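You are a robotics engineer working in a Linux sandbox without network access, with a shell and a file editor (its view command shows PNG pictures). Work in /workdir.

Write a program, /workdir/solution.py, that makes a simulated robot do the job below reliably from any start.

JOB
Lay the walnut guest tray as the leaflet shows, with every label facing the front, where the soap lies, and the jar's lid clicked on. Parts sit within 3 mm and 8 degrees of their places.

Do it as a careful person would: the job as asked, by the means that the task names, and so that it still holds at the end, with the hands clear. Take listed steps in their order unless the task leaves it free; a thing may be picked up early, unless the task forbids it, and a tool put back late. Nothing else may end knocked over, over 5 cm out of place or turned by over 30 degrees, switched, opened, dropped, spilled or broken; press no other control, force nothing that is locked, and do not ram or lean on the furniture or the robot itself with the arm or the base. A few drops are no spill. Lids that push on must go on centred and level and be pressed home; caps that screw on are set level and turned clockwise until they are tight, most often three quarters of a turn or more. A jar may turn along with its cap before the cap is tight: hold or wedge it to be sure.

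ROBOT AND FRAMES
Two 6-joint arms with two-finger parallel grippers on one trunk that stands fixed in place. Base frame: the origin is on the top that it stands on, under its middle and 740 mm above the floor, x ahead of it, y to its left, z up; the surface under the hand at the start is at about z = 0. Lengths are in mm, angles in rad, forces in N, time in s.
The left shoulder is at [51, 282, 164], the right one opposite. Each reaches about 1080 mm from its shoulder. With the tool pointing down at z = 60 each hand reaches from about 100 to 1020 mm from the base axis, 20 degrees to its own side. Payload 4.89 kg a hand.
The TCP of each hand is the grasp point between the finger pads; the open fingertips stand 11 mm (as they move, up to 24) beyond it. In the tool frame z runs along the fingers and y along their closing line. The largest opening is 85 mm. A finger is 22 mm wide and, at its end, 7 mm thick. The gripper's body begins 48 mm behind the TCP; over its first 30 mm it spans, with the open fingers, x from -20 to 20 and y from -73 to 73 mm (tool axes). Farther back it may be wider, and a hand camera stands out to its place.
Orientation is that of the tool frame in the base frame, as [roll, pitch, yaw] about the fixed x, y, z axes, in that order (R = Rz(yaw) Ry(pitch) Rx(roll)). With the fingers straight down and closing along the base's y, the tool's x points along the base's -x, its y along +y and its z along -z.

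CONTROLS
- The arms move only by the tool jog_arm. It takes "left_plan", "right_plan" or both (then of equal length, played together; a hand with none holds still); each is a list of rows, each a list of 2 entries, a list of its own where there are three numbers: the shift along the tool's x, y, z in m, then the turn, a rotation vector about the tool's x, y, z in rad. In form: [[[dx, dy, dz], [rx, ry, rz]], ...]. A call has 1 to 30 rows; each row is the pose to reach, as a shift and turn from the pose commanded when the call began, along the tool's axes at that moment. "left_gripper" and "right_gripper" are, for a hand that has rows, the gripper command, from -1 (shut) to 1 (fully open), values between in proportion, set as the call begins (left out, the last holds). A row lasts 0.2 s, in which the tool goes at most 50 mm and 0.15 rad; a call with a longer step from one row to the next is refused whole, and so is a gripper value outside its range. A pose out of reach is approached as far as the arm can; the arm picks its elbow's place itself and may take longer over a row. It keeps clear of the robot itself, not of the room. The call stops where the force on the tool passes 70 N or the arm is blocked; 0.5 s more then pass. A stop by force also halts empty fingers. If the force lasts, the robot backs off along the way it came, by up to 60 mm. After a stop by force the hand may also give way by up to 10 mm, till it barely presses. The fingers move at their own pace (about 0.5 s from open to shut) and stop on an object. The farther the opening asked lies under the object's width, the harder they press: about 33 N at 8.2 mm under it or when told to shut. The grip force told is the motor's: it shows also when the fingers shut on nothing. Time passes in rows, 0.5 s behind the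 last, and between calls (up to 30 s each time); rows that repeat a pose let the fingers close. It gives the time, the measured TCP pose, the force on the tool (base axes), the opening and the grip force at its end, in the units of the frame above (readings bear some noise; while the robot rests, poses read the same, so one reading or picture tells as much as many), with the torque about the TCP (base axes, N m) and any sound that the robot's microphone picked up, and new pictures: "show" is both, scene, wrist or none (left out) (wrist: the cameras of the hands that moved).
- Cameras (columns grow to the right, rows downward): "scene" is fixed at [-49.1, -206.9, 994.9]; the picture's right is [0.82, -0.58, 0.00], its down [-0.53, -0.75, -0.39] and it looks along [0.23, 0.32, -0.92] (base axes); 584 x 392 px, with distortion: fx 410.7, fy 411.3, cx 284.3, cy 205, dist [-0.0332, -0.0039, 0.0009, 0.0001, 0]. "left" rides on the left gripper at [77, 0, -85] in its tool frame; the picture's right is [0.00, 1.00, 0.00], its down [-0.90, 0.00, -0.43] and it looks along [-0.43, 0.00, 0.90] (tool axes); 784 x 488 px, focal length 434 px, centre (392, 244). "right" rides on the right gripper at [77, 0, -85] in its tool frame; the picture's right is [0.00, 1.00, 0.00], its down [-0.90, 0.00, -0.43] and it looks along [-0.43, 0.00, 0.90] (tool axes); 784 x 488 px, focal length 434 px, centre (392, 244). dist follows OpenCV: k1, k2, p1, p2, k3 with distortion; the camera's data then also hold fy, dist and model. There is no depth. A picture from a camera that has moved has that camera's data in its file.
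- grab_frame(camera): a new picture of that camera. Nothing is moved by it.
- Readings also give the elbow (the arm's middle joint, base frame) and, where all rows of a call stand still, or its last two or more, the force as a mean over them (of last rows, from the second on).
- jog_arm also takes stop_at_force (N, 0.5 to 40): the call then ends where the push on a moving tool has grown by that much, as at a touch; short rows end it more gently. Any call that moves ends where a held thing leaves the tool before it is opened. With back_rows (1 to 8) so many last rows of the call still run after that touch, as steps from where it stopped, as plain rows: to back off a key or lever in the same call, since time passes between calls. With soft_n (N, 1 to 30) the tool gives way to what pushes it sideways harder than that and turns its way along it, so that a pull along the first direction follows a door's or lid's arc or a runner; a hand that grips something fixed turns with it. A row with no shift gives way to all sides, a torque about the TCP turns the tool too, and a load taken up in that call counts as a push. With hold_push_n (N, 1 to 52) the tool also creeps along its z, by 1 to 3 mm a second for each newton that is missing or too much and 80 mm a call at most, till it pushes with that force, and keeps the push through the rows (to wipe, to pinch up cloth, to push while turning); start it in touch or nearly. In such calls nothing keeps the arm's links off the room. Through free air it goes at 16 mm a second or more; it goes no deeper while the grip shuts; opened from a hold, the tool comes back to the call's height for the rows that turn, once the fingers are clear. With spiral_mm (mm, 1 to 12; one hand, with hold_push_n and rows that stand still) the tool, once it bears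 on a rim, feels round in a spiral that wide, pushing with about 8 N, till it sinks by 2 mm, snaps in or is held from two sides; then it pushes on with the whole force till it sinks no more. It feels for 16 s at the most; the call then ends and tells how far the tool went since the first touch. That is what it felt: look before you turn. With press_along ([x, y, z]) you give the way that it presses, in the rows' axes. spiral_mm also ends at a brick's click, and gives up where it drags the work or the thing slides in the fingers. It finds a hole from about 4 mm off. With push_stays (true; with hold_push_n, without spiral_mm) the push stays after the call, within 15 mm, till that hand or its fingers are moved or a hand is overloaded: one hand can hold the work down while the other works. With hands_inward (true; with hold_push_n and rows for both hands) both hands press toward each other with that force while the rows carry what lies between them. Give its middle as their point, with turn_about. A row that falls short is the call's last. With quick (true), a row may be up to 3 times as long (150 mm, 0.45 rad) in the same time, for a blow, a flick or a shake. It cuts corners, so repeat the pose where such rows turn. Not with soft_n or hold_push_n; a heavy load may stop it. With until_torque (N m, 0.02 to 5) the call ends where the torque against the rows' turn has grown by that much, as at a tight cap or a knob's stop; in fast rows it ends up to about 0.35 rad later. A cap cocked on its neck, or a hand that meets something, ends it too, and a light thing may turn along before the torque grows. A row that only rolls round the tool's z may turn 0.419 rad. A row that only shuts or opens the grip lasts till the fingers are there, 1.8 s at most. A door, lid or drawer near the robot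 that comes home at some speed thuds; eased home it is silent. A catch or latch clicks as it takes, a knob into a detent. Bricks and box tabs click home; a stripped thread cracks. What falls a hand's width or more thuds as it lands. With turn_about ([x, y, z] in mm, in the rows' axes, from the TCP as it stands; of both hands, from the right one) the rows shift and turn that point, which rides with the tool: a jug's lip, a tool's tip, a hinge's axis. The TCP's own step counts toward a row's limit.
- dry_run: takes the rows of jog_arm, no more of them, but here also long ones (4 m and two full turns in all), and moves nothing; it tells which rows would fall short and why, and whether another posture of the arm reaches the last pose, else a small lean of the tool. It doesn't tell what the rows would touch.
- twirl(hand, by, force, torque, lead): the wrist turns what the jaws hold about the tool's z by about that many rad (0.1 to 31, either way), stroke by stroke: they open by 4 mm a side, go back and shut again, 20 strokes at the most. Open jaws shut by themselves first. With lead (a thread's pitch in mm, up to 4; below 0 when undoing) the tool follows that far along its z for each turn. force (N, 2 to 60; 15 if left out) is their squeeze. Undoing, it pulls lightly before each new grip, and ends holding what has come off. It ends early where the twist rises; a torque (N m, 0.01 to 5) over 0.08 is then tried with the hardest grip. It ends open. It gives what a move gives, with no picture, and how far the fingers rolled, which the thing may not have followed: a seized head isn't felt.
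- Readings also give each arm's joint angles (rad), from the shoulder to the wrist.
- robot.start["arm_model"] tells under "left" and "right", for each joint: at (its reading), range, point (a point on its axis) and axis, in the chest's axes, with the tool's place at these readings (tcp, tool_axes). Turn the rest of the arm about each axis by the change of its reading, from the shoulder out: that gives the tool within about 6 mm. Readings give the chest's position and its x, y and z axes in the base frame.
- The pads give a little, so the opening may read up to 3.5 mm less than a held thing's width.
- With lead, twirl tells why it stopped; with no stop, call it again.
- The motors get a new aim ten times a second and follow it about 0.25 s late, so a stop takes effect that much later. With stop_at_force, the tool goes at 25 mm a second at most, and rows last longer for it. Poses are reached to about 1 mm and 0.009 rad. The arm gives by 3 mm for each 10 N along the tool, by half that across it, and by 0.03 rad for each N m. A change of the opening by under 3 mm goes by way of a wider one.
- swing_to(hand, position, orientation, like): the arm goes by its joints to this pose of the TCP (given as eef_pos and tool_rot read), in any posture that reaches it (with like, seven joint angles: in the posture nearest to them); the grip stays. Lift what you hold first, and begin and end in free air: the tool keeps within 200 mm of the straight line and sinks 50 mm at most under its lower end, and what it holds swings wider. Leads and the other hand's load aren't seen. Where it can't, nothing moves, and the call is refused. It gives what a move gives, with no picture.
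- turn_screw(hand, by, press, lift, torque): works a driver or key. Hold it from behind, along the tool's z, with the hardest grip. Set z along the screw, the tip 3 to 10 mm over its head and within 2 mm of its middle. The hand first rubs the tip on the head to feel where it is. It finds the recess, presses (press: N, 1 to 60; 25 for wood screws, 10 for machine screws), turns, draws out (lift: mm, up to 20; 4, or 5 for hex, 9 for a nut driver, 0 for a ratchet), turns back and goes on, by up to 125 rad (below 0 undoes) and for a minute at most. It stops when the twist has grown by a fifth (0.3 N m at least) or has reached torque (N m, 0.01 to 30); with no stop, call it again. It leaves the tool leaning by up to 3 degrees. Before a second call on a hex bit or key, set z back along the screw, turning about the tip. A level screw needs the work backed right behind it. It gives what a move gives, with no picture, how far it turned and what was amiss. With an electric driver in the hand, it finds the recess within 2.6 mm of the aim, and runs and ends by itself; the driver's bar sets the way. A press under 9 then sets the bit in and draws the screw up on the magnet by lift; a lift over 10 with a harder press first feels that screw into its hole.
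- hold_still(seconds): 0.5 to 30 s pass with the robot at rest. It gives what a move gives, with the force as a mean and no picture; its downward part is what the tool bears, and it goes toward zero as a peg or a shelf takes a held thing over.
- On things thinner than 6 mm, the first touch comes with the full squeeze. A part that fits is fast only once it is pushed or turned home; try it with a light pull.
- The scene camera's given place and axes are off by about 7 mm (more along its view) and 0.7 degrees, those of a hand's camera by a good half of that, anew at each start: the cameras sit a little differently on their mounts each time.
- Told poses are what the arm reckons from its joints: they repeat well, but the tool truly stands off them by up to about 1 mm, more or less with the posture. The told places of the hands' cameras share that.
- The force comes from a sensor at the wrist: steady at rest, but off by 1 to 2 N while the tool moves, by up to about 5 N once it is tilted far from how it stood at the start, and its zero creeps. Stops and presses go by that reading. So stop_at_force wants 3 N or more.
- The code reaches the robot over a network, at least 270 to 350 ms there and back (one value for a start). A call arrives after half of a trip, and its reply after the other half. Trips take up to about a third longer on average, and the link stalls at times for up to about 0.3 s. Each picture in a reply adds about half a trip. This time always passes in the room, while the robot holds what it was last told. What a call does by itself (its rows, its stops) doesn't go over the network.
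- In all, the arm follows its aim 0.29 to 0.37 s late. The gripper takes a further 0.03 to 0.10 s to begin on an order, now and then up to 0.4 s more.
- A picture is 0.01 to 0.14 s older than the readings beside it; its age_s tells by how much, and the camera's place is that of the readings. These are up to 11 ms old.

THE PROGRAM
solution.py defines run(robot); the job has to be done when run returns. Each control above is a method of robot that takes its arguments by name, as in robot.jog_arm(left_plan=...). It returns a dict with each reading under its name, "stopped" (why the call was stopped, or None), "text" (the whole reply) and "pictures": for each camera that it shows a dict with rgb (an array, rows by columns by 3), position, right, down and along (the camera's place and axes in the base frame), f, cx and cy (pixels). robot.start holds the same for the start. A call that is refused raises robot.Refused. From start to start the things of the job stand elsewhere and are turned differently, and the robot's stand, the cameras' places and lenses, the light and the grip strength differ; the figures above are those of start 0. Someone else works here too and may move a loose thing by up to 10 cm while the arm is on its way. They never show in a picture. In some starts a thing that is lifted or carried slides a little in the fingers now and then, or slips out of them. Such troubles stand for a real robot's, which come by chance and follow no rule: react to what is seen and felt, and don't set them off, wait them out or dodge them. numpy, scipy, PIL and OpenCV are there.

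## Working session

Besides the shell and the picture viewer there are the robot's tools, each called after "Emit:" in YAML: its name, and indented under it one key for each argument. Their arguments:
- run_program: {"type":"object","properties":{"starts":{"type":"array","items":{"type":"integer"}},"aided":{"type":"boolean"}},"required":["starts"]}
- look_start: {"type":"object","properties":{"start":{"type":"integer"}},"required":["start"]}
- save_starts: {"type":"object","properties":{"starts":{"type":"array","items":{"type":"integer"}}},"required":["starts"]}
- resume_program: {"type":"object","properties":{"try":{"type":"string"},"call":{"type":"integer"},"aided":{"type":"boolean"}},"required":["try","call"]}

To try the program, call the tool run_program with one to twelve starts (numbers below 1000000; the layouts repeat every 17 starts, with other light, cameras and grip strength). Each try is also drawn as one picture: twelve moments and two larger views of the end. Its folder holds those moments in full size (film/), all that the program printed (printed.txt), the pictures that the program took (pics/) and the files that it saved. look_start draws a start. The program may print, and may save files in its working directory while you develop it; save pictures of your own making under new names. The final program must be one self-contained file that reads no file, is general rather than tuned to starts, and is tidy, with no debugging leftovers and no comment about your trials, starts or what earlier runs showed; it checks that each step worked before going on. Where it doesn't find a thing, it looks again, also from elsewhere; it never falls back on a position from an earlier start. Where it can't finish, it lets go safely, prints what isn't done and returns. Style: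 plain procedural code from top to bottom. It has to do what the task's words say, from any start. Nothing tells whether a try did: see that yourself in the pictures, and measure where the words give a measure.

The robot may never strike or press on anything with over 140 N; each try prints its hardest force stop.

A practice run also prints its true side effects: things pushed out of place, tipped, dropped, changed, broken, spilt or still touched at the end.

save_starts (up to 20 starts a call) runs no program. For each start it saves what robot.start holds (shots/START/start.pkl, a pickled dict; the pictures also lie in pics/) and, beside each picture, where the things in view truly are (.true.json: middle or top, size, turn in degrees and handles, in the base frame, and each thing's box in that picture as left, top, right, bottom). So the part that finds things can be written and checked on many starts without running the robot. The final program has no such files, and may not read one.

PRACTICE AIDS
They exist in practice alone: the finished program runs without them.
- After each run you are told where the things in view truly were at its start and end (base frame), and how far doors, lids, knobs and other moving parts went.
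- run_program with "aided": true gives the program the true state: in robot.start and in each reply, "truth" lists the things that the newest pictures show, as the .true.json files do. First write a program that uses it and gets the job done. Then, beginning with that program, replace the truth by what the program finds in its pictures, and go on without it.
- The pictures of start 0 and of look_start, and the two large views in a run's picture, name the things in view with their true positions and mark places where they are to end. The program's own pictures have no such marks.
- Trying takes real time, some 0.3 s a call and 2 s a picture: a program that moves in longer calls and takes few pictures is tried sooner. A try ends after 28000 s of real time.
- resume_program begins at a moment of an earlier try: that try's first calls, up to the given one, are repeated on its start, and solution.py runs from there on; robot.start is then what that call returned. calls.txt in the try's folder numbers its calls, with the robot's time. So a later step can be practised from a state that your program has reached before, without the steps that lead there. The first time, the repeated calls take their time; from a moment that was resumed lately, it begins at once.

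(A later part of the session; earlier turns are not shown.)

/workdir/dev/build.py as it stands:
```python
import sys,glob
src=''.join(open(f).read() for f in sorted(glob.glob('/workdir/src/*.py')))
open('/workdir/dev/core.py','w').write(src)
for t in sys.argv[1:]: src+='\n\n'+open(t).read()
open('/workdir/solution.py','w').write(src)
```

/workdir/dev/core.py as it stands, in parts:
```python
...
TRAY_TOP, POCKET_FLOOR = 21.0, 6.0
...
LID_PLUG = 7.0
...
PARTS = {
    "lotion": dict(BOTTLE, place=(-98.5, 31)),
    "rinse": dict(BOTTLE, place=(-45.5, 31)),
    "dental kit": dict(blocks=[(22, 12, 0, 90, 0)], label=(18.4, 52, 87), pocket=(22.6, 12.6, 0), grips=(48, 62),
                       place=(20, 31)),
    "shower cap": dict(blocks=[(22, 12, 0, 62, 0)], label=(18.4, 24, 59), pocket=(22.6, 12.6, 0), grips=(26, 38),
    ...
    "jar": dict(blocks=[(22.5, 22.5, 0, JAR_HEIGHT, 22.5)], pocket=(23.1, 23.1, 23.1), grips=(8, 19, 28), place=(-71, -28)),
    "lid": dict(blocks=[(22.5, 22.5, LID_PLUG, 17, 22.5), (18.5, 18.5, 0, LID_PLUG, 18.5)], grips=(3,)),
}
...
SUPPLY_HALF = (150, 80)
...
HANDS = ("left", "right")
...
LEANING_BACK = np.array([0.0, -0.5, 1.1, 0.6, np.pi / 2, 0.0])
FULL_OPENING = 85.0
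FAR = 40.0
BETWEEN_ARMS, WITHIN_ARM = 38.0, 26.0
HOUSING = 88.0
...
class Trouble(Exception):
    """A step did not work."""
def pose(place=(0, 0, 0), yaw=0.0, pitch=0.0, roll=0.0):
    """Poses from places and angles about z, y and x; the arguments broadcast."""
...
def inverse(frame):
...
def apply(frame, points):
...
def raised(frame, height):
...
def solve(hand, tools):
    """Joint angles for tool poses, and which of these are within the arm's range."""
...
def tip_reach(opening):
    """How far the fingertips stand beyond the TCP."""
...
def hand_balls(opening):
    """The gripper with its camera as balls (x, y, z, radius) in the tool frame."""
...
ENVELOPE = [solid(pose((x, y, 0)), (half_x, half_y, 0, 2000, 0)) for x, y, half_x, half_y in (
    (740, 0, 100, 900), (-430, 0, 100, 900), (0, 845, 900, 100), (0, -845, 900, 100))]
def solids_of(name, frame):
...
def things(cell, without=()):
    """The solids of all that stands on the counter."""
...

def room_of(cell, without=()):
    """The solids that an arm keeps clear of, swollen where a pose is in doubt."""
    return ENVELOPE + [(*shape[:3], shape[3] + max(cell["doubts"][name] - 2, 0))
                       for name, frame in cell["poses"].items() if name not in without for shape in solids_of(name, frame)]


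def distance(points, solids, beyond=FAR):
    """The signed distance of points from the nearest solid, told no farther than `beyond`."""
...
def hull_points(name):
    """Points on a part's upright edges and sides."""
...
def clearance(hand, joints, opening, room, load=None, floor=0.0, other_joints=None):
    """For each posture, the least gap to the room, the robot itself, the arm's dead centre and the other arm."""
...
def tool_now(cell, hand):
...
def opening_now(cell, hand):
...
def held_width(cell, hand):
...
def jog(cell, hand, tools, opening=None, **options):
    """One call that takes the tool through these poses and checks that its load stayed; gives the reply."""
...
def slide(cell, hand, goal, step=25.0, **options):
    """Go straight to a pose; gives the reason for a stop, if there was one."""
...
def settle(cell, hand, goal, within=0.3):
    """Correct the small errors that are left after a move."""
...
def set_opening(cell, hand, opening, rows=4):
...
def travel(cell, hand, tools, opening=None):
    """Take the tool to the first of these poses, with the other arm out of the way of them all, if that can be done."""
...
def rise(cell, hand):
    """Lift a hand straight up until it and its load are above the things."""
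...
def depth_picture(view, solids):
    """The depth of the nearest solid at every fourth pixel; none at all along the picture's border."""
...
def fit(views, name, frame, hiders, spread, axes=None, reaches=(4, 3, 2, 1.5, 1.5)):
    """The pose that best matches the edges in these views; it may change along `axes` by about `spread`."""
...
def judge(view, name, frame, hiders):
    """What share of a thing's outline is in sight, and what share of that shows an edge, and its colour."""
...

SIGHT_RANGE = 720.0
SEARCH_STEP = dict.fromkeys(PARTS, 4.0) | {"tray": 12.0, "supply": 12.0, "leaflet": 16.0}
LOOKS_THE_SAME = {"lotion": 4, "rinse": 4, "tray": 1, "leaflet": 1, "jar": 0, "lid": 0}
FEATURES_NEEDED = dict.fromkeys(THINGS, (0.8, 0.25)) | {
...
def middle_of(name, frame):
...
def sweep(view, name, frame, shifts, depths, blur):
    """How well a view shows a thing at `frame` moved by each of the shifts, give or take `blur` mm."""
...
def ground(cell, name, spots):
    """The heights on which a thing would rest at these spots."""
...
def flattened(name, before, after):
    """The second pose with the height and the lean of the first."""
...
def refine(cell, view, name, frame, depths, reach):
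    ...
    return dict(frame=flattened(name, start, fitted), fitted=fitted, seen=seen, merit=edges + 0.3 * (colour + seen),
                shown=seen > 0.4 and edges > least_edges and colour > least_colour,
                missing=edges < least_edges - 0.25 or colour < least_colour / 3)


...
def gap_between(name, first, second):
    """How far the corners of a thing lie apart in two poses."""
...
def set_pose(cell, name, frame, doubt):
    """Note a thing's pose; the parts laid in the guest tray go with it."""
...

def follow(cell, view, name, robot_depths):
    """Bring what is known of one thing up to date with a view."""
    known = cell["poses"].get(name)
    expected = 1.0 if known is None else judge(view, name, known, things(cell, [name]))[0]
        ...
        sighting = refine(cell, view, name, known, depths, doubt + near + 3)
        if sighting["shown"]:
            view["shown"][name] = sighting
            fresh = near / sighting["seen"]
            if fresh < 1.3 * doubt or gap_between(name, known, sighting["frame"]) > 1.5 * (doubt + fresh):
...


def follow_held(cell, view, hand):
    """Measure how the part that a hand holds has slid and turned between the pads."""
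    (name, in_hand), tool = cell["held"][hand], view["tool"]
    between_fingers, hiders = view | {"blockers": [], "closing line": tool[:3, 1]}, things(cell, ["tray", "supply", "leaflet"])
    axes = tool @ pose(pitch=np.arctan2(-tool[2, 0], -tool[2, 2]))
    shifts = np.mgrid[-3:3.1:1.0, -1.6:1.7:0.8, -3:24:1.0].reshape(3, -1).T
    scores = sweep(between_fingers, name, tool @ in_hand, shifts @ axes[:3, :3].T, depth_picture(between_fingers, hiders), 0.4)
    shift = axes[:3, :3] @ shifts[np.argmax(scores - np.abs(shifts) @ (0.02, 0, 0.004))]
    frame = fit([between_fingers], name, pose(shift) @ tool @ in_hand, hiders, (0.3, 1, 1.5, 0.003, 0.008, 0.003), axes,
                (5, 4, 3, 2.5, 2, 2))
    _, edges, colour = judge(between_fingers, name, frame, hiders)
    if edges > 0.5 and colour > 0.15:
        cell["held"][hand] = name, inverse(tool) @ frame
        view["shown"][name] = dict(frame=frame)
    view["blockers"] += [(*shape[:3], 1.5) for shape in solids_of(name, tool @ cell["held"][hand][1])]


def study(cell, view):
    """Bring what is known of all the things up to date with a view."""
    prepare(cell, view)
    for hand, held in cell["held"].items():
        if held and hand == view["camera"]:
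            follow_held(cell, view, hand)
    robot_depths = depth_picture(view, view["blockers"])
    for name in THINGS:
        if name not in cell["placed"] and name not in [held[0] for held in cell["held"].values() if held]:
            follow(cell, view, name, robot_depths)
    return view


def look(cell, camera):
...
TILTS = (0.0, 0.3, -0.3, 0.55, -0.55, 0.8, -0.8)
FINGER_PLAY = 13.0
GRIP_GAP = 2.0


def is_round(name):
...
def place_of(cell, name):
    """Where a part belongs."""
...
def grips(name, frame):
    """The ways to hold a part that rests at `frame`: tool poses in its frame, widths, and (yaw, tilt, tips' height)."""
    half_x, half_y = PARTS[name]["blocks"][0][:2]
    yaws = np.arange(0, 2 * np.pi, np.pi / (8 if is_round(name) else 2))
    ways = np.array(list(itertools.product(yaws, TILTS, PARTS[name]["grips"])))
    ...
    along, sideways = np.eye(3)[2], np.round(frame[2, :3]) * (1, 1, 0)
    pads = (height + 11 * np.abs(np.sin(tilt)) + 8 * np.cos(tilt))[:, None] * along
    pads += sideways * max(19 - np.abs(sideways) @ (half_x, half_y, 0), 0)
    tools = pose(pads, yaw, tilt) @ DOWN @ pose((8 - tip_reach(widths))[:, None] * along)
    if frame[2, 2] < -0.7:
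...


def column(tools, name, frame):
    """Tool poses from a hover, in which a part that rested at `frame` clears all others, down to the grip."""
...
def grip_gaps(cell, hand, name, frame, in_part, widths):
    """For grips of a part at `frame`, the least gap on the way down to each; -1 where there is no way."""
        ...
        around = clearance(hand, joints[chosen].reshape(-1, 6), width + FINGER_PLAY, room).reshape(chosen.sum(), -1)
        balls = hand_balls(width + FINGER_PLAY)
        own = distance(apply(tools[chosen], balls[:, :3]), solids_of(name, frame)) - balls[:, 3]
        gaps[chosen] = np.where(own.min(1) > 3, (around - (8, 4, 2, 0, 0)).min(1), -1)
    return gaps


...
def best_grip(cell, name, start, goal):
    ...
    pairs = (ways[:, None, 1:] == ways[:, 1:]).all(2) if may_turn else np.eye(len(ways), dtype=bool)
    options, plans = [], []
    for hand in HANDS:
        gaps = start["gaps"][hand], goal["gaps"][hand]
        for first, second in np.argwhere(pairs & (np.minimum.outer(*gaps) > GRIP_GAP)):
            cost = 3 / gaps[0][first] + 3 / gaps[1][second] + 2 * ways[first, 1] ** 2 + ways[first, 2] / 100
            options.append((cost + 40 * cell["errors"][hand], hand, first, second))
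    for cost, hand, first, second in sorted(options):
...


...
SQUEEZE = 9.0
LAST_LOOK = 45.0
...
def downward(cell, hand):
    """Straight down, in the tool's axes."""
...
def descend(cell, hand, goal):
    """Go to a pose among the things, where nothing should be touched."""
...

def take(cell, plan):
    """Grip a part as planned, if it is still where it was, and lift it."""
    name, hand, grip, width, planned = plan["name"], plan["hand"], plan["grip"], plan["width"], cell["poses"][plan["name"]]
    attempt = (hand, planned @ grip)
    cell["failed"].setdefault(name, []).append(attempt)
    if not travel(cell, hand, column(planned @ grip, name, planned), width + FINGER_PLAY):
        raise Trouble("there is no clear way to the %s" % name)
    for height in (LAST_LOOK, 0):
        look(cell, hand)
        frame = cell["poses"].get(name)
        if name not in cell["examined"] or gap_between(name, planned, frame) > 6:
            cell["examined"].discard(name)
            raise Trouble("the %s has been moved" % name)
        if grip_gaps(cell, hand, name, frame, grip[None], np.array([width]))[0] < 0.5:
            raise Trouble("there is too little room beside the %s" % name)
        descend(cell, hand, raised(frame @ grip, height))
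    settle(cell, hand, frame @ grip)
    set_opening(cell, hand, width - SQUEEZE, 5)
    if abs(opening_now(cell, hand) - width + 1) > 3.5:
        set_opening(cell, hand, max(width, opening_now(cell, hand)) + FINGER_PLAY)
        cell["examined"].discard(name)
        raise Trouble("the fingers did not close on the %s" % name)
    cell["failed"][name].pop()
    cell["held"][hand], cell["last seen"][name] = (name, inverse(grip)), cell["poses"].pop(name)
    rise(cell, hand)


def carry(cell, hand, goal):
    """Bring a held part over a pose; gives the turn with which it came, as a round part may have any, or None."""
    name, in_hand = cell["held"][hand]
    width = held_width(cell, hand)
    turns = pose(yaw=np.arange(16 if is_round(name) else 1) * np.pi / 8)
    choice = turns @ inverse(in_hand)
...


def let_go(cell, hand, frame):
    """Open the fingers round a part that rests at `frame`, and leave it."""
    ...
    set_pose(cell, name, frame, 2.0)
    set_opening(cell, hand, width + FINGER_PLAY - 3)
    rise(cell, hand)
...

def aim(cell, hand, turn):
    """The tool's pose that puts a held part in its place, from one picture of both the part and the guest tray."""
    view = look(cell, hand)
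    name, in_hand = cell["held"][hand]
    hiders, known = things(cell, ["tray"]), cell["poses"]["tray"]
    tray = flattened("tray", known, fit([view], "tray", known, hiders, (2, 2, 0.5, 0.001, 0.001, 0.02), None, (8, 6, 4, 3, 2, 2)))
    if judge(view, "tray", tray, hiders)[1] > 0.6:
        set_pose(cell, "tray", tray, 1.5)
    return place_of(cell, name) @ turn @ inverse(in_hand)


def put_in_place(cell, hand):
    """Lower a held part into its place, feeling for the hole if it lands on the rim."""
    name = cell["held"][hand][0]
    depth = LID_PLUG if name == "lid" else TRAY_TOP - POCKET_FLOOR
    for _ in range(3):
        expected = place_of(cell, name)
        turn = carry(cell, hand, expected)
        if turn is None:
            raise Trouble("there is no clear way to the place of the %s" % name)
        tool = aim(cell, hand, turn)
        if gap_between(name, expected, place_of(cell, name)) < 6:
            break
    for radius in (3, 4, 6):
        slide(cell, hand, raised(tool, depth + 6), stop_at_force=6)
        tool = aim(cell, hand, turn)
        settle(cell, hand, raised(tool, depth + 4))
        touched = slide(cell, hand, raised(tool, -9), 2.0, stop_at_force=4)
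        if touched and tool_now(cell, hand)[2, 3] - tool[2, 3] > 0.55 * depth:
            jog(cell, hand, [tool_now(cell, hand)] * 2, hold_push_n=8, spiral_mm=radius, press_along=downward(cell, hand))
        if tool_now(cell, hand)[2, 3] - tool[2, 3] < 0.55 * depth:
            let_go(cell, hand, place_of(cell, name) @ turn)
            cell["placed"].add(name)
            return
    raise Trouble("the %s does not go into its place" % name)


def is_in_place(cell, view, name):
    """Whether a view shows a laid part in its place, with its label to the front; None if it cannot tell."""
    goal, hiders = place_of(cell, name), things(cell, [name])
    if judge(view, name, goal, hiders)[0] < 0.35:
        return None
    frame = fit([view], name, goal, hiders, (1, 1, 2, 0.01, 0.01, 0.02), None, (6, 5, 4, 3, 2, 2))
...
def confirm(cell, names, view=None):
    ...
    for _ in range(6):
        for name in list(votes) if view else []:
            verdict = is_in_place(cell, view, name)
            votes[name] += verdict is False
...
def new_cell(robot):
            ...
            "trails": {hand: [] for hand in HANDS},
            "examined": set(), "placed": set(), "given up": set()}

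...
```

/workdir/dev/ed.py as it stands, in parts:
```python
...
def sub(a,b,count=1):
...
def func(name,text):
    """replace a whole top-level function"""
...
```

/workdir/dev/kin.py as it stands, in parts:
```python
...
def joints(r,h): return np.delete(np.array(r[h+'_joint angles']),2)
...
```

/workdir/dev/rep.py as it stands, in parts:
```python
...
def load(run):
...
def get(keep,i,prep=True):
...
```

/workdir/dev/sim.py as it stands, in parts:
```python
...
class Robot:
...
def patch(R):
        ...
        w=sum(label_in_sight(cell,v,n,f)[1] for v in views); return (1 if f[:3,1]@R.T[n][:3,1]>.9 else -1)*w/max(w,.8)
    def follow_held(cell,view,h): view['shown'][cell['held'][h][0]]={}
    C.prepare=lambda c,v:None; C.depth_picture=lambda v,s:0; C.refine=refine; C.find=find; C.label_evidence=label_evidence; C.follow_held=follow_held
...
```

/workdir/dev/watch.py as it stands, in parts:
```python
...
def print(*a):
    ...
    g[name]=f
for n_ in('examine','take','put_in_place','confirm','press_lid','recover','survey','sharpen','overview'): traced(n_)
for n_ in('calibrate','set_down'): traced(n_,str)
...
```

View /workdir/tmp/a.png

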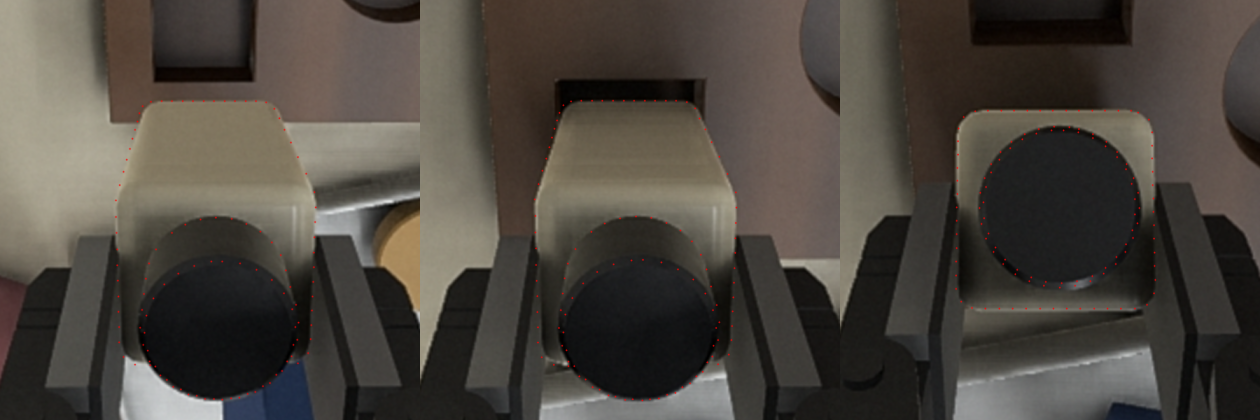

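```bash
cd /workdir && cp -r src tmp/src_021 && cat > tmp/e1.py <<'E'
import sys; sys.path.insert(0,'dev')
from ed import *
func('follow_held','''def follow_held(cell, view, hand):
    """Measure how the part that a hand holds has slid between the pads and, if that is far, how it has turned."""
    (name, in_hand), tool = cell["held"][hand], view["tool"]
    between_fingers, hiders = view | {"blockers": [], "closing line": tool[:3, 1]}, things(cell, ["tray", "supply", "leaflet"])
    depths, level = depth_picture(between_fingers, hiders), tool @ pose(pitch=np.arctan2(-tool[2, 0], -tool[2, 2]))
    pads = pose((0, 0, tip_reach(held_width(cell, hand)) - PAD_MIDDLE))
    for turns, aside, limit in ((np.zeros(1), 3, FAR_SLIDE), (np.arange(-8, 9) / 10, 6, np.inf)):
        shifts = np.mgrid[-aside:aside + 0.1:1.0, -1.6:1.7:0.8, -3:30:1.0].reshape(3, -1).T
        starts, costs = tool @ pads @ pose(pitch=turns) @ inverse(pads) @ in_hand, np.abs(shifts) @ (0.02, 0, 0.004)
        shifts = shifts @ level[:3, :3].T
        scores = np.array([sweep(between_fingers, name, start, shifts, depths, 0.4) for start in starts]) - costs
        turn, shift = np.unravel_index(scores.argmax(), scores.shape)
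        frame = fit([between_fingers], name, pose(shifts[shift]) @ starts[turn], hiders,
                    (0.3, 1, 1.5, 0.003, 0.008, 0.003), level, (5, 4, 3, 2.5, 2, 2))
        _, edges, colour = judge(between_fingers, name, frame, hiders)
        if edges > 0.45 and colour > 0.15 and gap_between(name, tool @ in_hand, frame) < limit:
            cell["held"][hand] = name, inverse(tool) @ frame
            view["shown"][name] = dict(frame=frame)
            break
    view["blockers"] += [(*shape[:3], 1.5) for shape in solids_of(name, tool @ cell["held"][hand][1])]


def follow_tray(cell, view):
    """Correct the guest tray's pose from as much of it as a close view shows."""
    hiders, known = things(cell, ["tray"]), cell["poses"]["tray"]
    fitted = fit([view], "tray", known, hiders, (2, 2, 0.5, 0.001, 0.001, 0.02), None, (8, 6, 4, 3, 2, 2))
    tray = flattened("tray", known, fitted)
    if judge(view, "tray", tray, hiders)[1] > 0.6:
        set_pose(cell, "tray", tray, 1.5)
''')
sub('SIGHT_RANGE = 720.0\n','SIGHT_RANGE = 720.0\nFAR_SLIDE = 10.0\n')
sub('FULL_OPENING = 85.0\n','FULL_OPENING = 85.0\nPAD_MIDDLE = 8.0\n')
sub('8 * np.cos(tilt))','PAD_MIDDLE * np.cos(tilt))')
sub('pose((8 - tip_reach(widths))','pose((PAD_MIDDLE - tip_reach(widths))')
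sub('''                shown=seen > 0.4 and edges > least_edges and colour > least_colour,
                missing=edges < least_edges - 0.25 or colour < least_colour / 3)''',
'''                shown=seen > 0.4 and edges > least_edges and colour > least_colour, sharp=seen > 0.6 and edges > 0.9,
                missing=edges < least_edges - 0.25 or (edges < 0.9 and colour < least_colour / 3))''')
sub('''        if sighting["shown"]:
            view["shown"][name] = sighting
            fresh''','''        if sighting["shown"] or sighting["sharp"]:
            view["shown"][name] = sighting
            fresh''')
sub('''def follow(cell, view, name, robot_depths):
    """Bring what is known of one thing up to date with a view."""
''','''def put_on_ground(cell, name):
    """Correct a part's height by what is now known of the ground under it."""
    frame = cell["poses"][name]
    step = ground(cell, name, middle_of(name, frame)[None])[0] - apply(frame, hull_points(name))[:, 2].min()
    set_pose(cell, name, raised(frame, step), cell["doubts"][name] + abs(step))


def follow(cell, view, name, robot_depths):
    """Bring what is known of one thing up to date with a view."""
    if name in PARTS and name in cell["poses"] and name not in cell["examined"] and name not in cell["fallen"]:
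        put_on_ground(cell, name)
''')
func('aim','''def aim(cell, hand, turn):
    """The tool's pose that puts a held part in its place, from one picture of both the part and the guest tray."""
    name, before = cell["held"][hand]
    view = look(cell, hand)
    in_hand = cell["held"][hand][1]
    if gap_between(name, before, in_hand) > FAR_SLIDE:
        raise Trouble("the %s has slid too far in the fingers" % name)
    if name not in view["shown"] and name not in cell["gripped anew"]:
        cell["gripped anew"].add(name)
        raise Trouble("the %s does not show between the fingers" % name)
    follow_tray(cell, view)
    return place_of(cell, name) @ turn @ inverse(in_hand)
''')
func('put_in_place','''def put_in_place(cell, hand):
    """Lower a held part into its place; if it lands on the rim, push it in, or else feel for the hole."""
    name = cell["held"][hand][0]
    depth = LID_PLUG if name == "lid" else TRAY_TOP - POCKET_FLOOR
    for _ in range(3):
        expected = place_of(cell, name)
        turn = carry(cell, hand, expected)
        if turn is None:
            raise Trouble("there is no clear way to the place of the %s" % name)
        tool = aim(cell, hand, turn)
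        if gap_between(name, expected, place_of(cell, name)) < 6:
            break

    def is_in():
        return tool_now(cell, hand)[2, 3] - tool[2, 3] < 0.55 * depth

    for radius in (3, 4, 6):
        descend(cell, hand, raised(tool, depth + 6))
        tool = aim(cell, hand, turn)
        settle(cell, hand, raised(tool, depth + 4))
        slide(cell, hand, raised(tool, -9), 2.0, stop_at_force=4)
        for feeling in ({}, {"spiral_mm": radius}):
            if not is_in():
                jog(cell, hand, [tool_now(cell, hand)] * 4, hold_push_n=8, press_along=downward(cell, hand), **feeling)
        if is_in():
            let_go(cell, hand, place_of(cell, name) @ turn)
            cell["placed"].add(name)
            return
    cell["failed"].setdefault(name, []).append((hand, tool))
    raise Trouble("the %s does not go into its place" % name)
''')
sub('''"examined": set(), "placed": set(),''','''"examined": set(), "placed": set(), "gripped anew": set(),''')
sub('''        for name in list(votes) if view else []:
''','''        if view:
            follow_tray(cell, view)
        for name in list(votes) if view else []:
''')
# narrower finger play where room is short
sub('FINGER_PLAY = 13.0\nGRIP_GAP = 2.0\n','FINGER_PLAY, WIDE_PLAY = 8.0, 13.0\nGRIP_GAP = 1.0\nROUND_TURNS = np.arange(24) * np.pi / 12\n')
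sub('yaws = np.arange(0, 2 * np.pi, np.pi / (8 if is_round(name) else 2))','yaws = ROUND_TURNS if is_round(name) else np.arange(4) * np.pi / 2')
sub('turns = pose(yaw=np.arange(16 if is_round(name) else 1) * np.pi / 8)','turns = pose(yaw=ROUND_TURNS if is_round(name) else np.zeros(1))')
sub('own.min(1) > 3,','own.min(1) > 2,')
sub('width + FINGER_PLAY - 3)','width + FINGER_PLAY)')
func('take','''def take(cell, plan):
    """Grip a part as planned, if it is still where it was, and lift it."""
    name, hand, grip, width = plan["name"], plan["hand"], plan["grip"], plan["width"]
    planned = cell["poses"][name]

    def gap_at(frame):
        return grip_gaps(cell, hand, name, frame, grip[None], np.array([width]))[0]

    opening = width + np.clip(FINGER_PLAY + 2 * (gap_at(planned) - 3), FINGER_PLAY, WIDE_PLAY)
    cell["failed"].setdefault(name, []).append((hand, planned @ grip))
    if not travel(cell, hand, column(planned @ grip, name, planned), opening):
        raise Trouble("there is no clear way to the %s" % name)
    for height in (LAST_LOOK, 0):
        look(cell, hand)
        frame = cell["poses"].get(name)
        if name not in cell["examined"] or gap_between(name, planned, frame) > 6:
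            cell["examined"].discard(name)
            raise Trouble("the %s has been moved" % name)
        if gap_at(frame) < 0:
            raise Trouble("there is too little room beside the %s" % name)
        descend(cell, hand, raised(frame @ grip, height))
    settle(cell, hand, frame @ grip)
    in_hand = inverse(tool_now(cell, hand)) @ frame
    set_opening(cell, hand, width - SQUEEZE, 5)
    if abs(opening_now(cell, hand) - width + 1) > 3.5:
        set_opening(cell, hand, max(opening, opening_now(cell, hand) + FINGER_PLAY))
        cell["examined"].discard(name)
        raise Trouble("the fingers did not close on the %s" % name)
    cell["failed"][name].pop()
    cell["held"][hand], cell["last seen"][name] = (name, in_hand), cell["poses"].pop(name)
    rise(cell, hand)
''')
E
python tmp/e1.py && python dev/build.py dev/watch.py && cat dev/sim.py | head -120
```

```text
"""Kinematic stand-in for the robot: tests searching and planning without pictures."""
import os,sys,pickle,time,traceback,builtins
os.environ['OMP_NUM_THREADS']='1';os.environ['OPENBLAS_NUM_THREADS']='1'
sys.path.insert(0,'/workdir/dev')
import core as C
from core import *
np.set_printoptions(suppress=True,precision=2,linewidth=170)
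L=pickle.load(open('/workdir/tmp/layouts.pkl','rb'))
def layout(s):
    T={n:pose(p[:3],np.radians(p[3])) for n,p in L[s%17].items()}
    st=pickle.load(open(f'/workdir/shots/{s%17}/start.pkl','rb'))
    q={h:np.delete(st[h+'_joint angles'],2) for h in HANDS}
    if s<1000: return T,q,st
    r=np.random.default_rng(s); flip=-1 if s%17==12 else 1
    loose=['rinse','dental kit','shower cap','lotion']
    for n in loose: T.pop(n)
    for n in ('tray','leaflet'): 
        for _ in range(50):
            f=pose(np.r_[r.normal(size=2)*12,0])@T[n]@pose(yaw=r.normal()*.08)
            c=apply(f,ring(128,61,0,5)) if n=='tray' else apply(f,[(-210,-96,5),(210,-96,5),(0,-96,5)])
            if distance(c,[x for m in T if m!=n and m in('tray','leaflet','supply') for x in solids_of(m,T[m])]+MAST+PEDESTALS['left']+PEDESTALS['right']).min()>8: T[n]=f; break
    for n in ('soap','jar','lid'):
        f=pose(np.r_[r.normal(size=2)*8,0])@T[n]@pose(yaw=r.uniform(-3.2,3.2)*(r.random()<.5))
        if distance(apply(f,hull_points(n)+(0,0,1)),[x for m in T if m!=n for x in solids_of(m,T[m])]).min()>.5: T[n]=f
    for n in loose:
        while True:
            p=np.array([r.uniform(-55,385),r.uniform(-140,400)*flip,0.]); 
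            if flip<0: p[0]=min(p[0],340)
            local=apply(inverse(T['supply']),p); on=(np.abs(local[:2])<(150,80)).all(); p[2]=4*on
            f=pose(p,r.uniform(-3.2,3.2)); pts=apply(f,hull_points(n)+(0,0,1))
            near=lambda names,d: distance(pts,[x for m in names if m in T for x in solids_of(m,T[m])],80).min()<d
            if near(PARTS,25) or near(['tray'],20) or near(['supply'],.5 if on else 8) or near(['leaflet'],35): continue
            if distance(pts,MAST+PEDESTALS['left']+PEDESTALS['right']).min()<35: continue
            if min(distance(apply(pose(SHOULDER,yaw=q[h][0]),[(0,138,0)])*MIRROR[h][:3],solids_of(n,f),200).min() for h in HANDS)<92: continue
            T[n]=f; break
    return T,q,st
class Refused(Exception): pass
class Robot:
    Refused=Refused
    def __init__(s,T,q,st):
        s.T=T; s.tool={h:links(h,q[h])[0][0] for h in HANDS}; s.w=dict.fromkeys(HANDS,85.); s.held=dict.fromkeys(HANDS); s.n=0; s.clock=0; s.views=0; s.worst=99; s.notes=[]; s.order=[]
        s.scene={**st['pictures']['scene'],'rgb':np.zeros((392,584,3),np.uint8)}; s.t0=time.process_time(); s.hook=None
        s.start=s.reply()|{'pictures':{'scene':s.scene}}
    def reply(s,stopped=None,text=''):
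        s.n+=1
        if s.n>1200 or time.process_time()-s.t0>200: raise RuntimeError('cap')
        o=dict(stopped=stopped,text=text,clock=s.clock+time.process_time()-s.t0)
        for h in HANDS:
            o[h+'_eef_pos']=s.tool[h][:3,3].tolist(); o[h+'_tool_rot']=Rotation.from_matrix(s.tool[h][:3,:3]).as_euler('xyz').tolist(); o[h+'_gripper_width']=s.w[h]
            o[h+'_contact_force']=[0,0,0]; o[h+'_joint angles']=np.insert(solve(h,s.tool[h])[0][0],2,0).tolist()
        return o
    def hold_still(s,seconds): s.clock+=seconds; return s.reply()
    def grab_frame(s,camera):
        s.views+=1
        if camera=='scene': return s.reply()|{'pictures':{'scene':s.scene}}
        c=s.tool[camera]@MOUNT
        return s.reply()|{'pictures':{camera:dict(rgb=np.zeros((488,784,3),np.uint8),right=c[:3,0],down=c[:3,1],along=c[:3,2],position=c[:3,3],f=434,cx=392,cy=244)}}
    def floor(s,n,f):
        m=middle_of(n,f)
        if n=='lid' and np.linalg.norm(m[:2]-s.T['jar'][:2,3])<5: return s.T['jar'][2,3]+39
        if (np.abs(apply(inverse(s.T['tray']),m)[:2])<(128,61)).all(): return 6
        return 4*(np.abs(apply(inverse(s.T['supply']),m)[:2])<(150,80)).all()
    def jog_arm(s,**k):
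        h='left' if 'left_plan' in k else 'right'; o=s.tool[h]; text=''; stopped=None
        if h+'_gripper' in k:
            w=(k[h+'_gripper']+1)*42.5
            if s.held[h] and w>s.w[h]:
                n=s.held[h][0]; s.held[h]=None
                if s.floor(n,s.T[n])>5: s.order.append(n)
            if not s.held[h]:
                for n in PARTS:
                    if distance(apply(o,[(0,0,tip_reach(w)-8)]),solids_of(n,s.T[n])).min()<0:
                        ih=inverse(o)@s.T[n]; width=2*PARTS[n]['blocks'][0][int(abs(ih[1,1])>.7)]
                        if w<width and s.w[h]>width: s.held[h]=(n,ih); w=width-1
            s.w[h]=w
        rows=np.array([o@nudge(np.r_[np.multiply(a,1000),b]) for a,b in k[h+'_plan']]); s.clock+=.2*len(rows)+.9
        st=inverse(np.concatenate([o[None],rows[:-1]]))@rows
        if np.linalg.norm(st[:,:3,3],axis=1).max()>50 or Rotation.from_matrix(st[:,:3,:3]).magnitude().max()>.15: s.notes.append('REFUSED'); raise Refused('row')
        J,ok=solve(h,rows)
        if not ok.all() and not ((J>JOINT_LOW-.07)&(J<JOINT_HIGH+.07)).all(): s.notes.append('limit')
        room=[x for n,f in s.T.items() if not(s.held[h] and s.held[h][0]==n) for x in solids_of(n,f)]
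        if 'stop_at_force' not in k and 'hold_push_n' not in k:
            g=clearance(h,J,s.w[h],room,None,0,solve(other_hand(h),s.tool[other_hand(h)])[0][0]).min()
            if g<-3 and len(rows)>5:
                who=[n for n,f in s.T.items() if not(s.held[h] and s.held[h][0]==n) and clearance(h,J,s.w[h],solids_of(n,f)).min()<min(-3,clearance(h,J,s.w[h],[]).min())]
                s.notes.append(f'gap{g:.0f} {h} {who} known {[n in s.cell["poses"] for n in who]} call {s.n} in {[f.name for f in traceback.extract_stack() if f.name in("survey","search","stand_upright","examine","calibrate","take","carry","confirm","rise","recover")]}')
        if 'hold_push_n' in k: text='heard: snap'*('spiral_mm' not in k)
        for t in rows:
            if s.held[h]:
                n,ih=s.held[h]; f=t@ih; low=apply(f,hull_points(n))[:,2].min()-s.floor(n,f)
                if low<-.5 and 'stop_at_force' in k: t=raised(t,-low); stopped='touch'
                s.T[n]=t@ih
            s.tool[h]=t
            if stopped: break
        if s.hook: text,stopped=s.hook(s,h,k) or (text,stopped)
        return s.reply(stopped,text)
def patch(R):
    def true_hiders(n): return [x for m,f in R.T.items() if m!=n for x in solids_of(m,f)]
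    def share(view,n,f,hid):
        p,o,_=outline(view,n,f,40)
        return in_sight(view,p+o,hid).mean() if len(p) else 0
    def near(n,f): return np.linalg.norm(middle_of(n,f)-middle_of(n,R.T[n]))
    def sighting(view,n):
        seen=share(view,n,R.T[n],true_hiders(n)); return dict(frame=R.T[n],fitted=R.T[n],seen=seen,merit=1,shown=seen>.45,missing=False)
    def refine(cell,view,n,f,depths,reach):
        return sighting(view,n) if near(n,f)<reach+3 else dict(frame=f,fitted=f,seen=1,merit=0,shown=False,missing=True)
    def find(cell,view,n,depths):
        if n in PARTS and view['camera']=='scene' and n in('lotion','soap'): return None
        if n in PARTS and view['camera']!='scene' and np.linalg.norm(camera_of(view)[:3,3]-R.T[n][:3,3])>700: return None
        if R.T[n][2,2]<.9 and n not in cell['fallen']: return None
        x=sighting(view,n); return x if x['shown'] else None
    def label_evidence(cell,views,n,f):
        w=sum(label_in_sight(cell,v,n,f)[1] for v in views); return (1 if f[:3,1]@R.T[n][:3,1]>.9 else -1)*w/max(w,.8)
    def follow_held(cell,view,h): view['shown'][cell['held'][h][0]]={}
    C.prepare=lambda c,v:None; C.depth_picture=lambda v,s:0; C.refine=refine; C.find=find; C.label_evidence=label_evidence; C.follow_held=follow_held
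    C.fit=lambda views,n,f,*a,**k: R.T[n] if near(n,f)<8 and n not in('jar','lid') else f
    C.judge=lambda view,n,f,hid:(share(view,n,f,hid),)+((1,1) if near(n,f)<3 else (0,0))
    C.solve_mount=lambda cell,views,n:(np.eye(4),R.T[n],np.zeros(len(views)))
    C.print=lambda *a:R.notes.append(' '.join(map(str,a)).replace('trying again: ',''))
_nc=C.new_cell; _plan=C.plan_move; _clear=C.plan_clearing
```

```bash
cd /workdir && sed -i "s/shown=seen>.45,missing=False)/shown=seen>.45,missing=False,sharp=False)/; s/shown=False,missing=True)/shown=False,missing=True,sharp=False)/" dev/sim.py && (timeout 400 python dev/sim.py "[5,3,13]" > tmp/s1.txt 2>&1 & timeout 400 python dev/sim.py "[16,7,15]" > tmp/s2.txt 2>&1; wait); cut -c1-260 tmp/s1.txt tmp/s2.txt; nproc
```

```text
5 ORDER lorideshsoja calls 277 views 65 cpu 73 lo:l0.8*2 ri:l3.6s*2 ri:r0.8 de:l0.8*2 sh:l0.8*2 so:r1.5*2 ja:r0.8*2 li:NONE CLEAR:NONE(0s) li:NONE CLEAR:NONE(0s) li:NONE CLEAR:NONE(0s) li:NONE CLEAR:NONE(0s) | Not done: the lid is not in its place; the lid is 
3 ok calls 329 views 75 cpu 100 lo:NONE CLEAR:de(1s) lo:r4.8 lo:r5.5 lo:r5.6 lo:NONE CLEAR:de(1s) lo:r0.9 ri:l0.8*2 de:l0.8 sh:l0.8*2 so:r2.1s*2 so:l1.2 ja:r0.8*2 li:r1.6*2 | there is no clear way to the lotion*2
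13 ok calls 298 views 68 cpu 56 lo:r0.8*2 ri:l1.1*2 de:l0.9*2 sh:l0.9*2 so:r2.2s*2 so:l1.2 ja:r0.8*2 li:l1.6*2 | 
7 ok calls 314 views 71 cpu 64 lo:r1.0*2 ri:r1.5*2 de:r2.3*2 sh:l0.8*2 so:r2.3s*2 so:l1.2 ja:r0.8*2 li:l1.6*2 | 
16 ok calls 334 views 74 cpu 67 lo:r1.0*2 ri:r0.8*2 de:r1.7*2 sh:r2.3s*2 sh:l1.2 so:r2.4s*2 so:l1.2 ja:r0.8*2 li:l1.6*2 | 
15 ok calls 278 views 66 cpu 51 lo:l2.0s*2 lo:l0.9 ri:l0.8*2 de:l0.8*2 sh:r0.8*2 so:r1.4*2 ja:l0.9*2 li:l1.6*2 | 
2
```

```bash
cd /workdir && cat > tmp/l2.py <<'E'
import sys; sys.path.insert(0,'/workdir/dev')
from rep import *
keep=load('021_start5')
cell,v=get(keep,125,False)
f=cell['poses']['lid']
in_part,widths,ways=grips('lid',f)
balls=hand_balls(45+FINGER_PLAY)
for n in('supply','tray','lid'):
    d=(distance(apply(f@in_part,balls[:,:3]),solids_of(n,cell['poses'][n]))-balls[:,3]).min(1).reshape(24,-1)
    print(n,d[:12,0].round(1))
for hand in HANDS:
    j,r=solve(hand,f@in_part)
    c=clearance(hand,j,53,room_of(cell,['lid']))
    print(hand,np.where(r,c,-99).reshape(24,-1).T.round(0)[:3])
    g=place_of(cell,'lid'); j,r=solve(hand,g@in_part)
    print('goal',np.where(r,clearance(hand,j,53,room_of(cell,['lid'])),-99).reshape(24,-1).T.round(0)[:3])
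E
python tmp/l2.py; python - <<'E'
import pickle
L=pickle.load(open('/workdir/tmp/layouts.pkl','rb'))
import sys; sys.path.insert(0,'/workdir/dev')
from core import *
for s in range(17):
    T={n:pose(p[:3],np.radians(p[3])) for n,p in L[s].items()}
    print(s,{n:(np.array(SUPPLY_HALF)-5-np.abs(apply(inverse(T['supply']),T[n][:3,3])[:2])-r).round().tolist() for n,r in (('lid',22.5),('jar',22.5))},T['lid'][2,3])
E
```

```text
supply [-1.9 -1.6 -5.5 -5.6 -5.6 -5.  -4.  -3.7 -4.7 -6.  -5.2 -6. ]
tray [-8.  -7.6 -4.8 -0.1  6.4 14.2 20.  17.8  9.8  1.8 -6.5 -8. ]
lid [4. 4. 4. 4. 4. 4. 4. 4. 4. 4. 4. 4.]
left [[ -8.  -8.  -6.  -6.  -6.  -5.  -4.  -4. -99. -13. -13.  -8.  -8.  -8.  -6.  -6.  -6.  -5.  -4.  -4.  -5. -13. -13.  -8.]
 [ -7.  -4.  -5.  -3.  -3.  -4.  -4.  -3. -99.  -5. -10. -13. -13.  -7. -12. -12. -12. -12.  -4. -13. -13. -14.  -7.  -7.]
 [-13.  -7. -24. -24. -18.  -6.  -4. -13. -99. -14.  -7.  -7.  -7.  -4.  -5.  -3.  -3.  -4.  -4.  -3.  -3.  -5. -10. -13.]]
goal [[  4.   4.   4.  -6. -14. -18. -18. -12.  -1.   1.   4.   4.   4.   4.   4.  -6. -14. -18. -18. -12. -99.   1.   4.   4.]
 [  5.   2.  -6. -15. -18. -17. -13.   0.   2.  -3.   1.   5.   5.   5.   2.  -3.  -6. -14. -17. -18. -99.  -4.  -1.   5.]
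 [  5.   5.   2.  -3.  -6. -14. -17. -18.  -8.  -4.  -1.  -9. -19.   2.  -6. -15. -18. -17. -13.   0. -99.  -3.   1.   5.]]
right [[ -8.  -8.  -6.  -6.  -6.  -5.  -4.  -4.  -5. -13. -13.  -8.  -8.  -8.  -6.  -6.  -6. -99.  -4.  -4.  -5. -13. -13.  -8.]
 [ -7.  -4.  -5.  -3.  -3.  -4.  -4.  -3.  -3.  -5. -12. -17. -17. -14. -12. -12. -12. -99.  -4. -13. -13. -14.  -7.  -7.]
 [-17. -14. -24. -24. -18.  -6.  -4. -13. -13. -14.  -7.  -7.  -7.  -4.  -5.  -3. -99. -99.  -4.  -3.  -3.  -5. -12. -17.]]
goal [[  4.   4.   4.  -6. -99. -99. -18. -12.  -1.   1.   4.   4.   4.   4.   4.  -6. -14. -18. -18. -12.  -1.   1.   4.   4.]
 [  5.   2.  -6. -15. -18. -99. -13.   0.   2.  -3.   1.   5.   5.   5.   2.  -3.  -6. -14. -17. -18.  -8.  -4.  -1.   5.]
 [  5.   5.   2.  -3. -99. -99. -17. -18.  -8.  -4.  -1.  -9. -19.   2.  -6. -15. -18. -17. -13.   0.   2.  -3.   1.   5.]]
0 {'lid': [6.0, 19.0], 'jar': [112.0, 19.0]} 4.0
1 {'lid': [22.0, 18.0], 'jar': [112.0, 19.0]} 4.0
2 {'lid': [36.0, 0.0], 'jar': [112.0, 18.0]} 4.0
3 {'lid': [22.0, 19.0], 'jar': [112.0, 19.0]} 4.0
4 {'lid': [22.0, 18.0], 'jar': [86.0, 18.0]} 4.0
5 {'lid': [-2.0, 1.0], 'jar': [112.0, 18.0]} 4.0
6 {'lid': [23.0, 18.0], 'jar': [113.0, 18.0]} 4.0
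7 {'lid': [40.0, 26.0], 'jar': [112.0, 19.0]} 4.0
8 {'lid': [22.0, 19.0], 'jar': [112.0, 18.0]} 4.0
9 {'lid': [39.0, 26.0], 'jar': [112.0, 18.0]} 4.0
10 {'lid': [22.0, 18.0], 'jar': [114.0, 2.0]} 4.0
11 {'lid': [10.0, 11.0], 'jar': [83.0, 19.0]} 4.0
12 {'lid': [22.0, 18.0], 'jar': [110.0, 38.0]} 4.0
13 {'lid': [22.0, 18.0], 'jar': [102.0, 26.0]} 4.0
14 {'lid': [14.0, 1.0], 'jar': [97.0, 14.0]} 4.0
15 {'lid': [22.0, 19.0], 'jar': [112.0, 18.0]} 4.0
16 {'lid': [46.0, 36.0], 'jar': [116.0, 31.0]} 4.0
```

```bash
cd /workdir && cat > tmp/e2.py <<'E'
import sys; sys.path.insert(0,'dev')
from ed import *
sub('GRIP_GAP = 1.0','GRIP_GAP = 1.5\nSHALLOW_GRIP = 8.0')
sub('grips=(3,))','grips=(3, 11))')
func('room_of','''def room_of(cell, without=()):
    """The solids that an arm keeps clear of, widened where a pose is in doubt."""
    return ENVELOPE + [(frame, half + max(cell["doubts"][name] - 2, 0) * np.sqrt(1.0001 - frame[2, :3] ** 2), corner, swell)
                       for name in cell["poses"] if name not in without
                       for frame, half, corner, swell in solids_of(name, cell["poses"][name])]
''')
sub('''        gaps[chosen] = np.where(own.min(1) > 2, (around''','''        closes = clearance(hand, joints[chosen, -1], width, room) > -0.5
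        gaps[chosen] = np.where(closes & (own.min(1) > 2), (around''')
sub('''    options, plans = [], []
''','''    costs = 2 * ways[:, 1] ** 2 + ways[:, 2] / 100 + 2 * (PARTS[name]["blocks"][0][3] - ways[:, 2] < SHALLOW_GRIP)
    options, plans = [], []
''')
sub('''            cost = 3 / gaps[0][first] + 3 / gaps[1][second] + 2 * ways[first, 1] ** 2 + ways[first, 2] / 100
            options.append((cost + 40 * cell["errors"][hand], hand, first, second))''','''            cost = costs[first] + 3 / gaps[0][first] + 3 / gaps[1][second] + 40 * cell["errors"][hand]
            options.append((cost, hand, first, second))''')
E
python tmp/e2.py && python dev/build.py dev/watch.py && (timeout 500 python dev/sim.py "[5,3,2]" > tmp/s1.txt 2>&1 & timeout 500 python dev/sim.py "[14,10,0]" > tmp/s2.txt 2>&1; wait); cut -c1-260 tmp/s1.txt tmp/s2.txt
```

```text
3 ok calls 338 views 76 cpu 135 lo:NONE CLEAR:de(1s) lo:r4.7 lo:r5.5*2 lo:r5.6 lo:NONE CLEAR:de(1s) lo:r0.9 ri:l0.8*2 de:l0.8 sh:l0.8*2 so:r2.1s*2 so:l1.2 ja:r0.8*2 li:r1.6*2 | the lotion does not show clearly; there is no clear way to the lotion*2
2 ok calls 295 views 66 cpu 59 lo:r0.8*2 ri:r0.8*2 de:l0.8*2 sh:l0.8*2 so:r2.2s*2 so:l1.2 ja:r0.8*2 li:l1.6*2 | 
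5 ORDER lorideshsoja calls 377 views 86 cpu 203 lo:l0.8*2 ri:l3.6s*2 ri:r0.8 de:l0.8*2 sh:l0.8*2 so:r1.5*2 ja:r0.8*2 li:r3.5(10s) li:r3.5(9s) li:l3.5(10s) li:l3.5(9s) li:l3.5(10s) li:r3.5(10s) li:l3.5(10s)*4 li:l3.5(9s) li:l3.5(10s) li:r3.5(10s)*2 | the finger
14 ok calls 295 views 69 cpu 63 lo:r0.9 lo:r0.8 ri:r0.8*2 de:l1.1*2 sh:l0.8*2 so:r2.3s*2 so:l1.2 ja:r0.8*2 li:r2.3*2 | 
10 ok calls 298 views 70 cpu 65 lo:r1.1 lo:l0.9 ri:l0.8*2 de:l0.9*2 sh:l0.8*2 so:r2.4s*2 so:l1.2 ja:r0.9*2 li:r1.6*2 | 
0 ok calls 321 views 72 cpu 65 lo:r0.8*2 ri:r0.8*2 de:r0.9*2 sh:l0.8*2 so:r2.5s*2 so:r1.2 ja:r0.8*2 li:l1.6*2 | 
```

```bash
cd /workdir && sed -i "s/tip_reach(w)-8)/tip_reach(min(w+9,85))-4)/" dev/sim.py && python dev/build.py dev/watch.py
```

```text
(no output)
```

Emit:
run_program:
  starts: [5,14,10,6]
  aided: true

```text
start 5: the program ran to its end; ended at 850 s after 366 calls; force stops 0; side effects: none; picture: runs/022_start5/film.png
truly, at the start (base frame, mm): walnut guest tray middle [135.0, -121.0, 11.0], turned -97.0 degrees; body lotion bottle middle [283.0, 259.0, 41.0], turned 156.0 degrees; dental kit carton middle [169.0, 97.0, 49.0], turned -112.0 degrees; shower cap carton middle [264.0, 80.0, 31.0], turned 150.0 degrees; wrapped face soap middle [98.0, 249.0, 19.0], turned 37.0 degrees; cotton pad jar middle [110.0, 180.0, 27.0], turned -84.0 degrees; bamboo jar lid middle [105.0, 65.0, 13.0], turned 141.0 degrees; guest tray leaflet middle [496.0, 3.0, 133.0], turned -90.0 degrees
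truly, at the end (base frame, mm): walnut guest tray middle [135.0, -122.0, 11.0], turned -97.0 degrees; body lotion bottle middle [177.0, -29.0, 47.0], turned -97.0 degrees; mouth rinse bottle middle [172.0, -80.0, 47.0], turned -97.0 degrees; dental kit carton middle [163.0, -146.0, 51.0], turned -96.0 degrees; shower cap carton middle [155.0, -215.0, 37.0], turned -97.0 degrees; wrapped face soap middle [98.0, -172.0, 21.0], turned -97.0 degrees; cotton pad jar middle [117.0, -47.0, 29.0], turned -98.0 degrees; bamboo jar lid middle [117.0, -47.0, 54.0], turned 123.0 degrees
The guest tray is laid.

start 14: the program ran to its end; ended at 2704 s after 856 calls; force stops 0; side effects: none; picture: runs/022_start14/film.png
truly, at the start (base frame, mm): walnut guest tray middle [150.0, -167.0, 11.0], turned -85.0 degrees; body lotion bottle middle [175.0, 234.0, 45.0], turned -160.0 degrees; mouth rinse bottle middle [273.0, 395.0, 41.0], turned 5.0 degrees; dental kit carton middle [306.0, 160.0, 45.0], turned -152.0 degrees; shower cap carton middle [36.0, 116.0, 31.0], turned 1.0 degrees; wrapped face soap middle [124.0, 269.0, 19.0], turned -88.0 degrees; cotton pad jar middle [126.0, 149.0, 27.0], turned 110.0 degrees; bamboo jar lid middle [116.0, 66.0, 13.0], turned -17.0 degrees; guest tray leaflet middle [390.0, -93.0, 133.0], turned -92.0 degrees
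truly, at the end (base frame, mm): walnut guest tray middle [150.0, -167.0, 11.0], turned -85.0 degrees; body lotion bottle middle [172.0, -66.0, 47.0], turned -85.0 degrees; mouth rinse bottle middle [177.0, -119.0, 47.0], turned -85.0 degrees; dental kit carton middle [182.0, -185.0, 51.0], turned -85.0 degrees; shower cap carton middle [188.0, -254.0, 37.0], turned -86.0 degrees; wrapped face soap middle [124.0, -225.0, 21.0], turned -85.0 degrees; cotton pad jar middle [126.0, 149.0, 27.0], turned 110.0 degrees; bamboo jar lid middle [116.0, 66.0, 13.0], turned -17.0 degrees
Not done: the jar is not in its place; the lid is not in its place; the lid is not clicked on

start 10: the program ran to its end; ended at 832 s after 366 calls; force stops 0; side effects: none; picture: runs/022_start10/film.png
truly, at the start (base frame, mm): walnut guest tray middle [128.0, -107.0, 11.0], turned -89.0 degrees; body lotion bottle middle [28.0, 127.0, 41.0], turned -35.0 degrees; mouth rinse bottle middle [356.0, 88.0, 41.0], turned 143.0 degrees; dental kit carton middle [-37.0, 108.0, 45.0], turned 49.0 degrees; shower cap carton middle [283.0, -123.0, 31.0], turned 89.0 degrees; wrapped face soap middle [124.0, 285.0, 19.0], turned -90.0 degrees; cotton pad jar middle [109.0, 198.0, 27.0], turned 153.0 degrees; bamboo jar lid middle [126.0, 90.0, 13.0], turned -90.0 degrees; guest tray leaflet middle [497.0, -126.0, 133.0], turned -91.0 degrees
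truly, at the end (base frame, mm): walnut guest tray middle [128.0, -107.0, 11.0], turned -89.0 degrees; body lotion bottle middle [157.0, -7.0, 47.0], turned -89.0 degrees; mouth rinse bottle middle [158.0, -61.0, 47.0], turned -89.0 degrees; dental kit carton middle [160.0, -127.0, 51.0], turned -89.0 degrees; shower cap carton middle [162.0, -196.0, 37.0], turned -89.0 degrees; wrapped face soap middle [99.0, -162.0, 21.0], turned -89.0 degrees; cotton pad jar middle [99.0, -36.0, 29.0], turned -46.0 degrees; bamboo jar lid middle [99.0, -36.0, 54.0], turned -54.0 degrees
The guest tray is laid.

start 6: the program ran to its end; ended at 1870 s after 776 calls; force stops 0; side effects: none; picture: runs/022_start6/film.png
truly, at the start (base frame, mm): walnut guest tray middle [175.0, -166.0, 11.0], turned -32.0 degrees; body lotion bottle middle [-54.0, 203.0, 41.0], turned -66.0 degrees; mouth rinse bottle middle [371.0, 243.0, 41.0], turned -155.0 degrees; dental kit carton middle [312.0, 160.0, 45.0], turned 19.0 degrees; shower cap carton middle [214.0, 198.0, 35.0], turned 171.0 degrees; wrapped face soap middle [129.0, 271.0, 19.0], turned -94.0 degrees; cotton pad jar middle [124.0, 167.0, 27.0], turned -94.0 degrees; bamboo jar lid middle [118.0, 77.0, 13.0], turned -94.0 degrees; guest tray leaflet middle [478.0, -81.0, 133.0], turned -98.0 degrees
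truly, at the end (base frame, mm): walnut guest tray middle [175.0, -165.0, 11.0], turned -31.0 degrees; body lotion bottle middle [108.0, -88.0, 47.0], turned -31.0 degrees; mouth rinse bottle middle [152.0, -116.0, 47.0], turned -31.0 degrees; dental kit carton middle [207.0, -149.0, 51.0], turned -31.0 degrees; shower cap carton middle [268.0, -185.0, 37.0], turned -32.0 degrees; wrapped face soap middle [207.0, -220.0, 21.0], turned -31.0 degrees; cotton pad jar middle [100.0, -153.0, 29.0], turned -79.0 degrees; bamboo jar lid middle [101.0, -155.0, 61.0], turned -137.0 degrees
Not done: the lid is not clicked on
```

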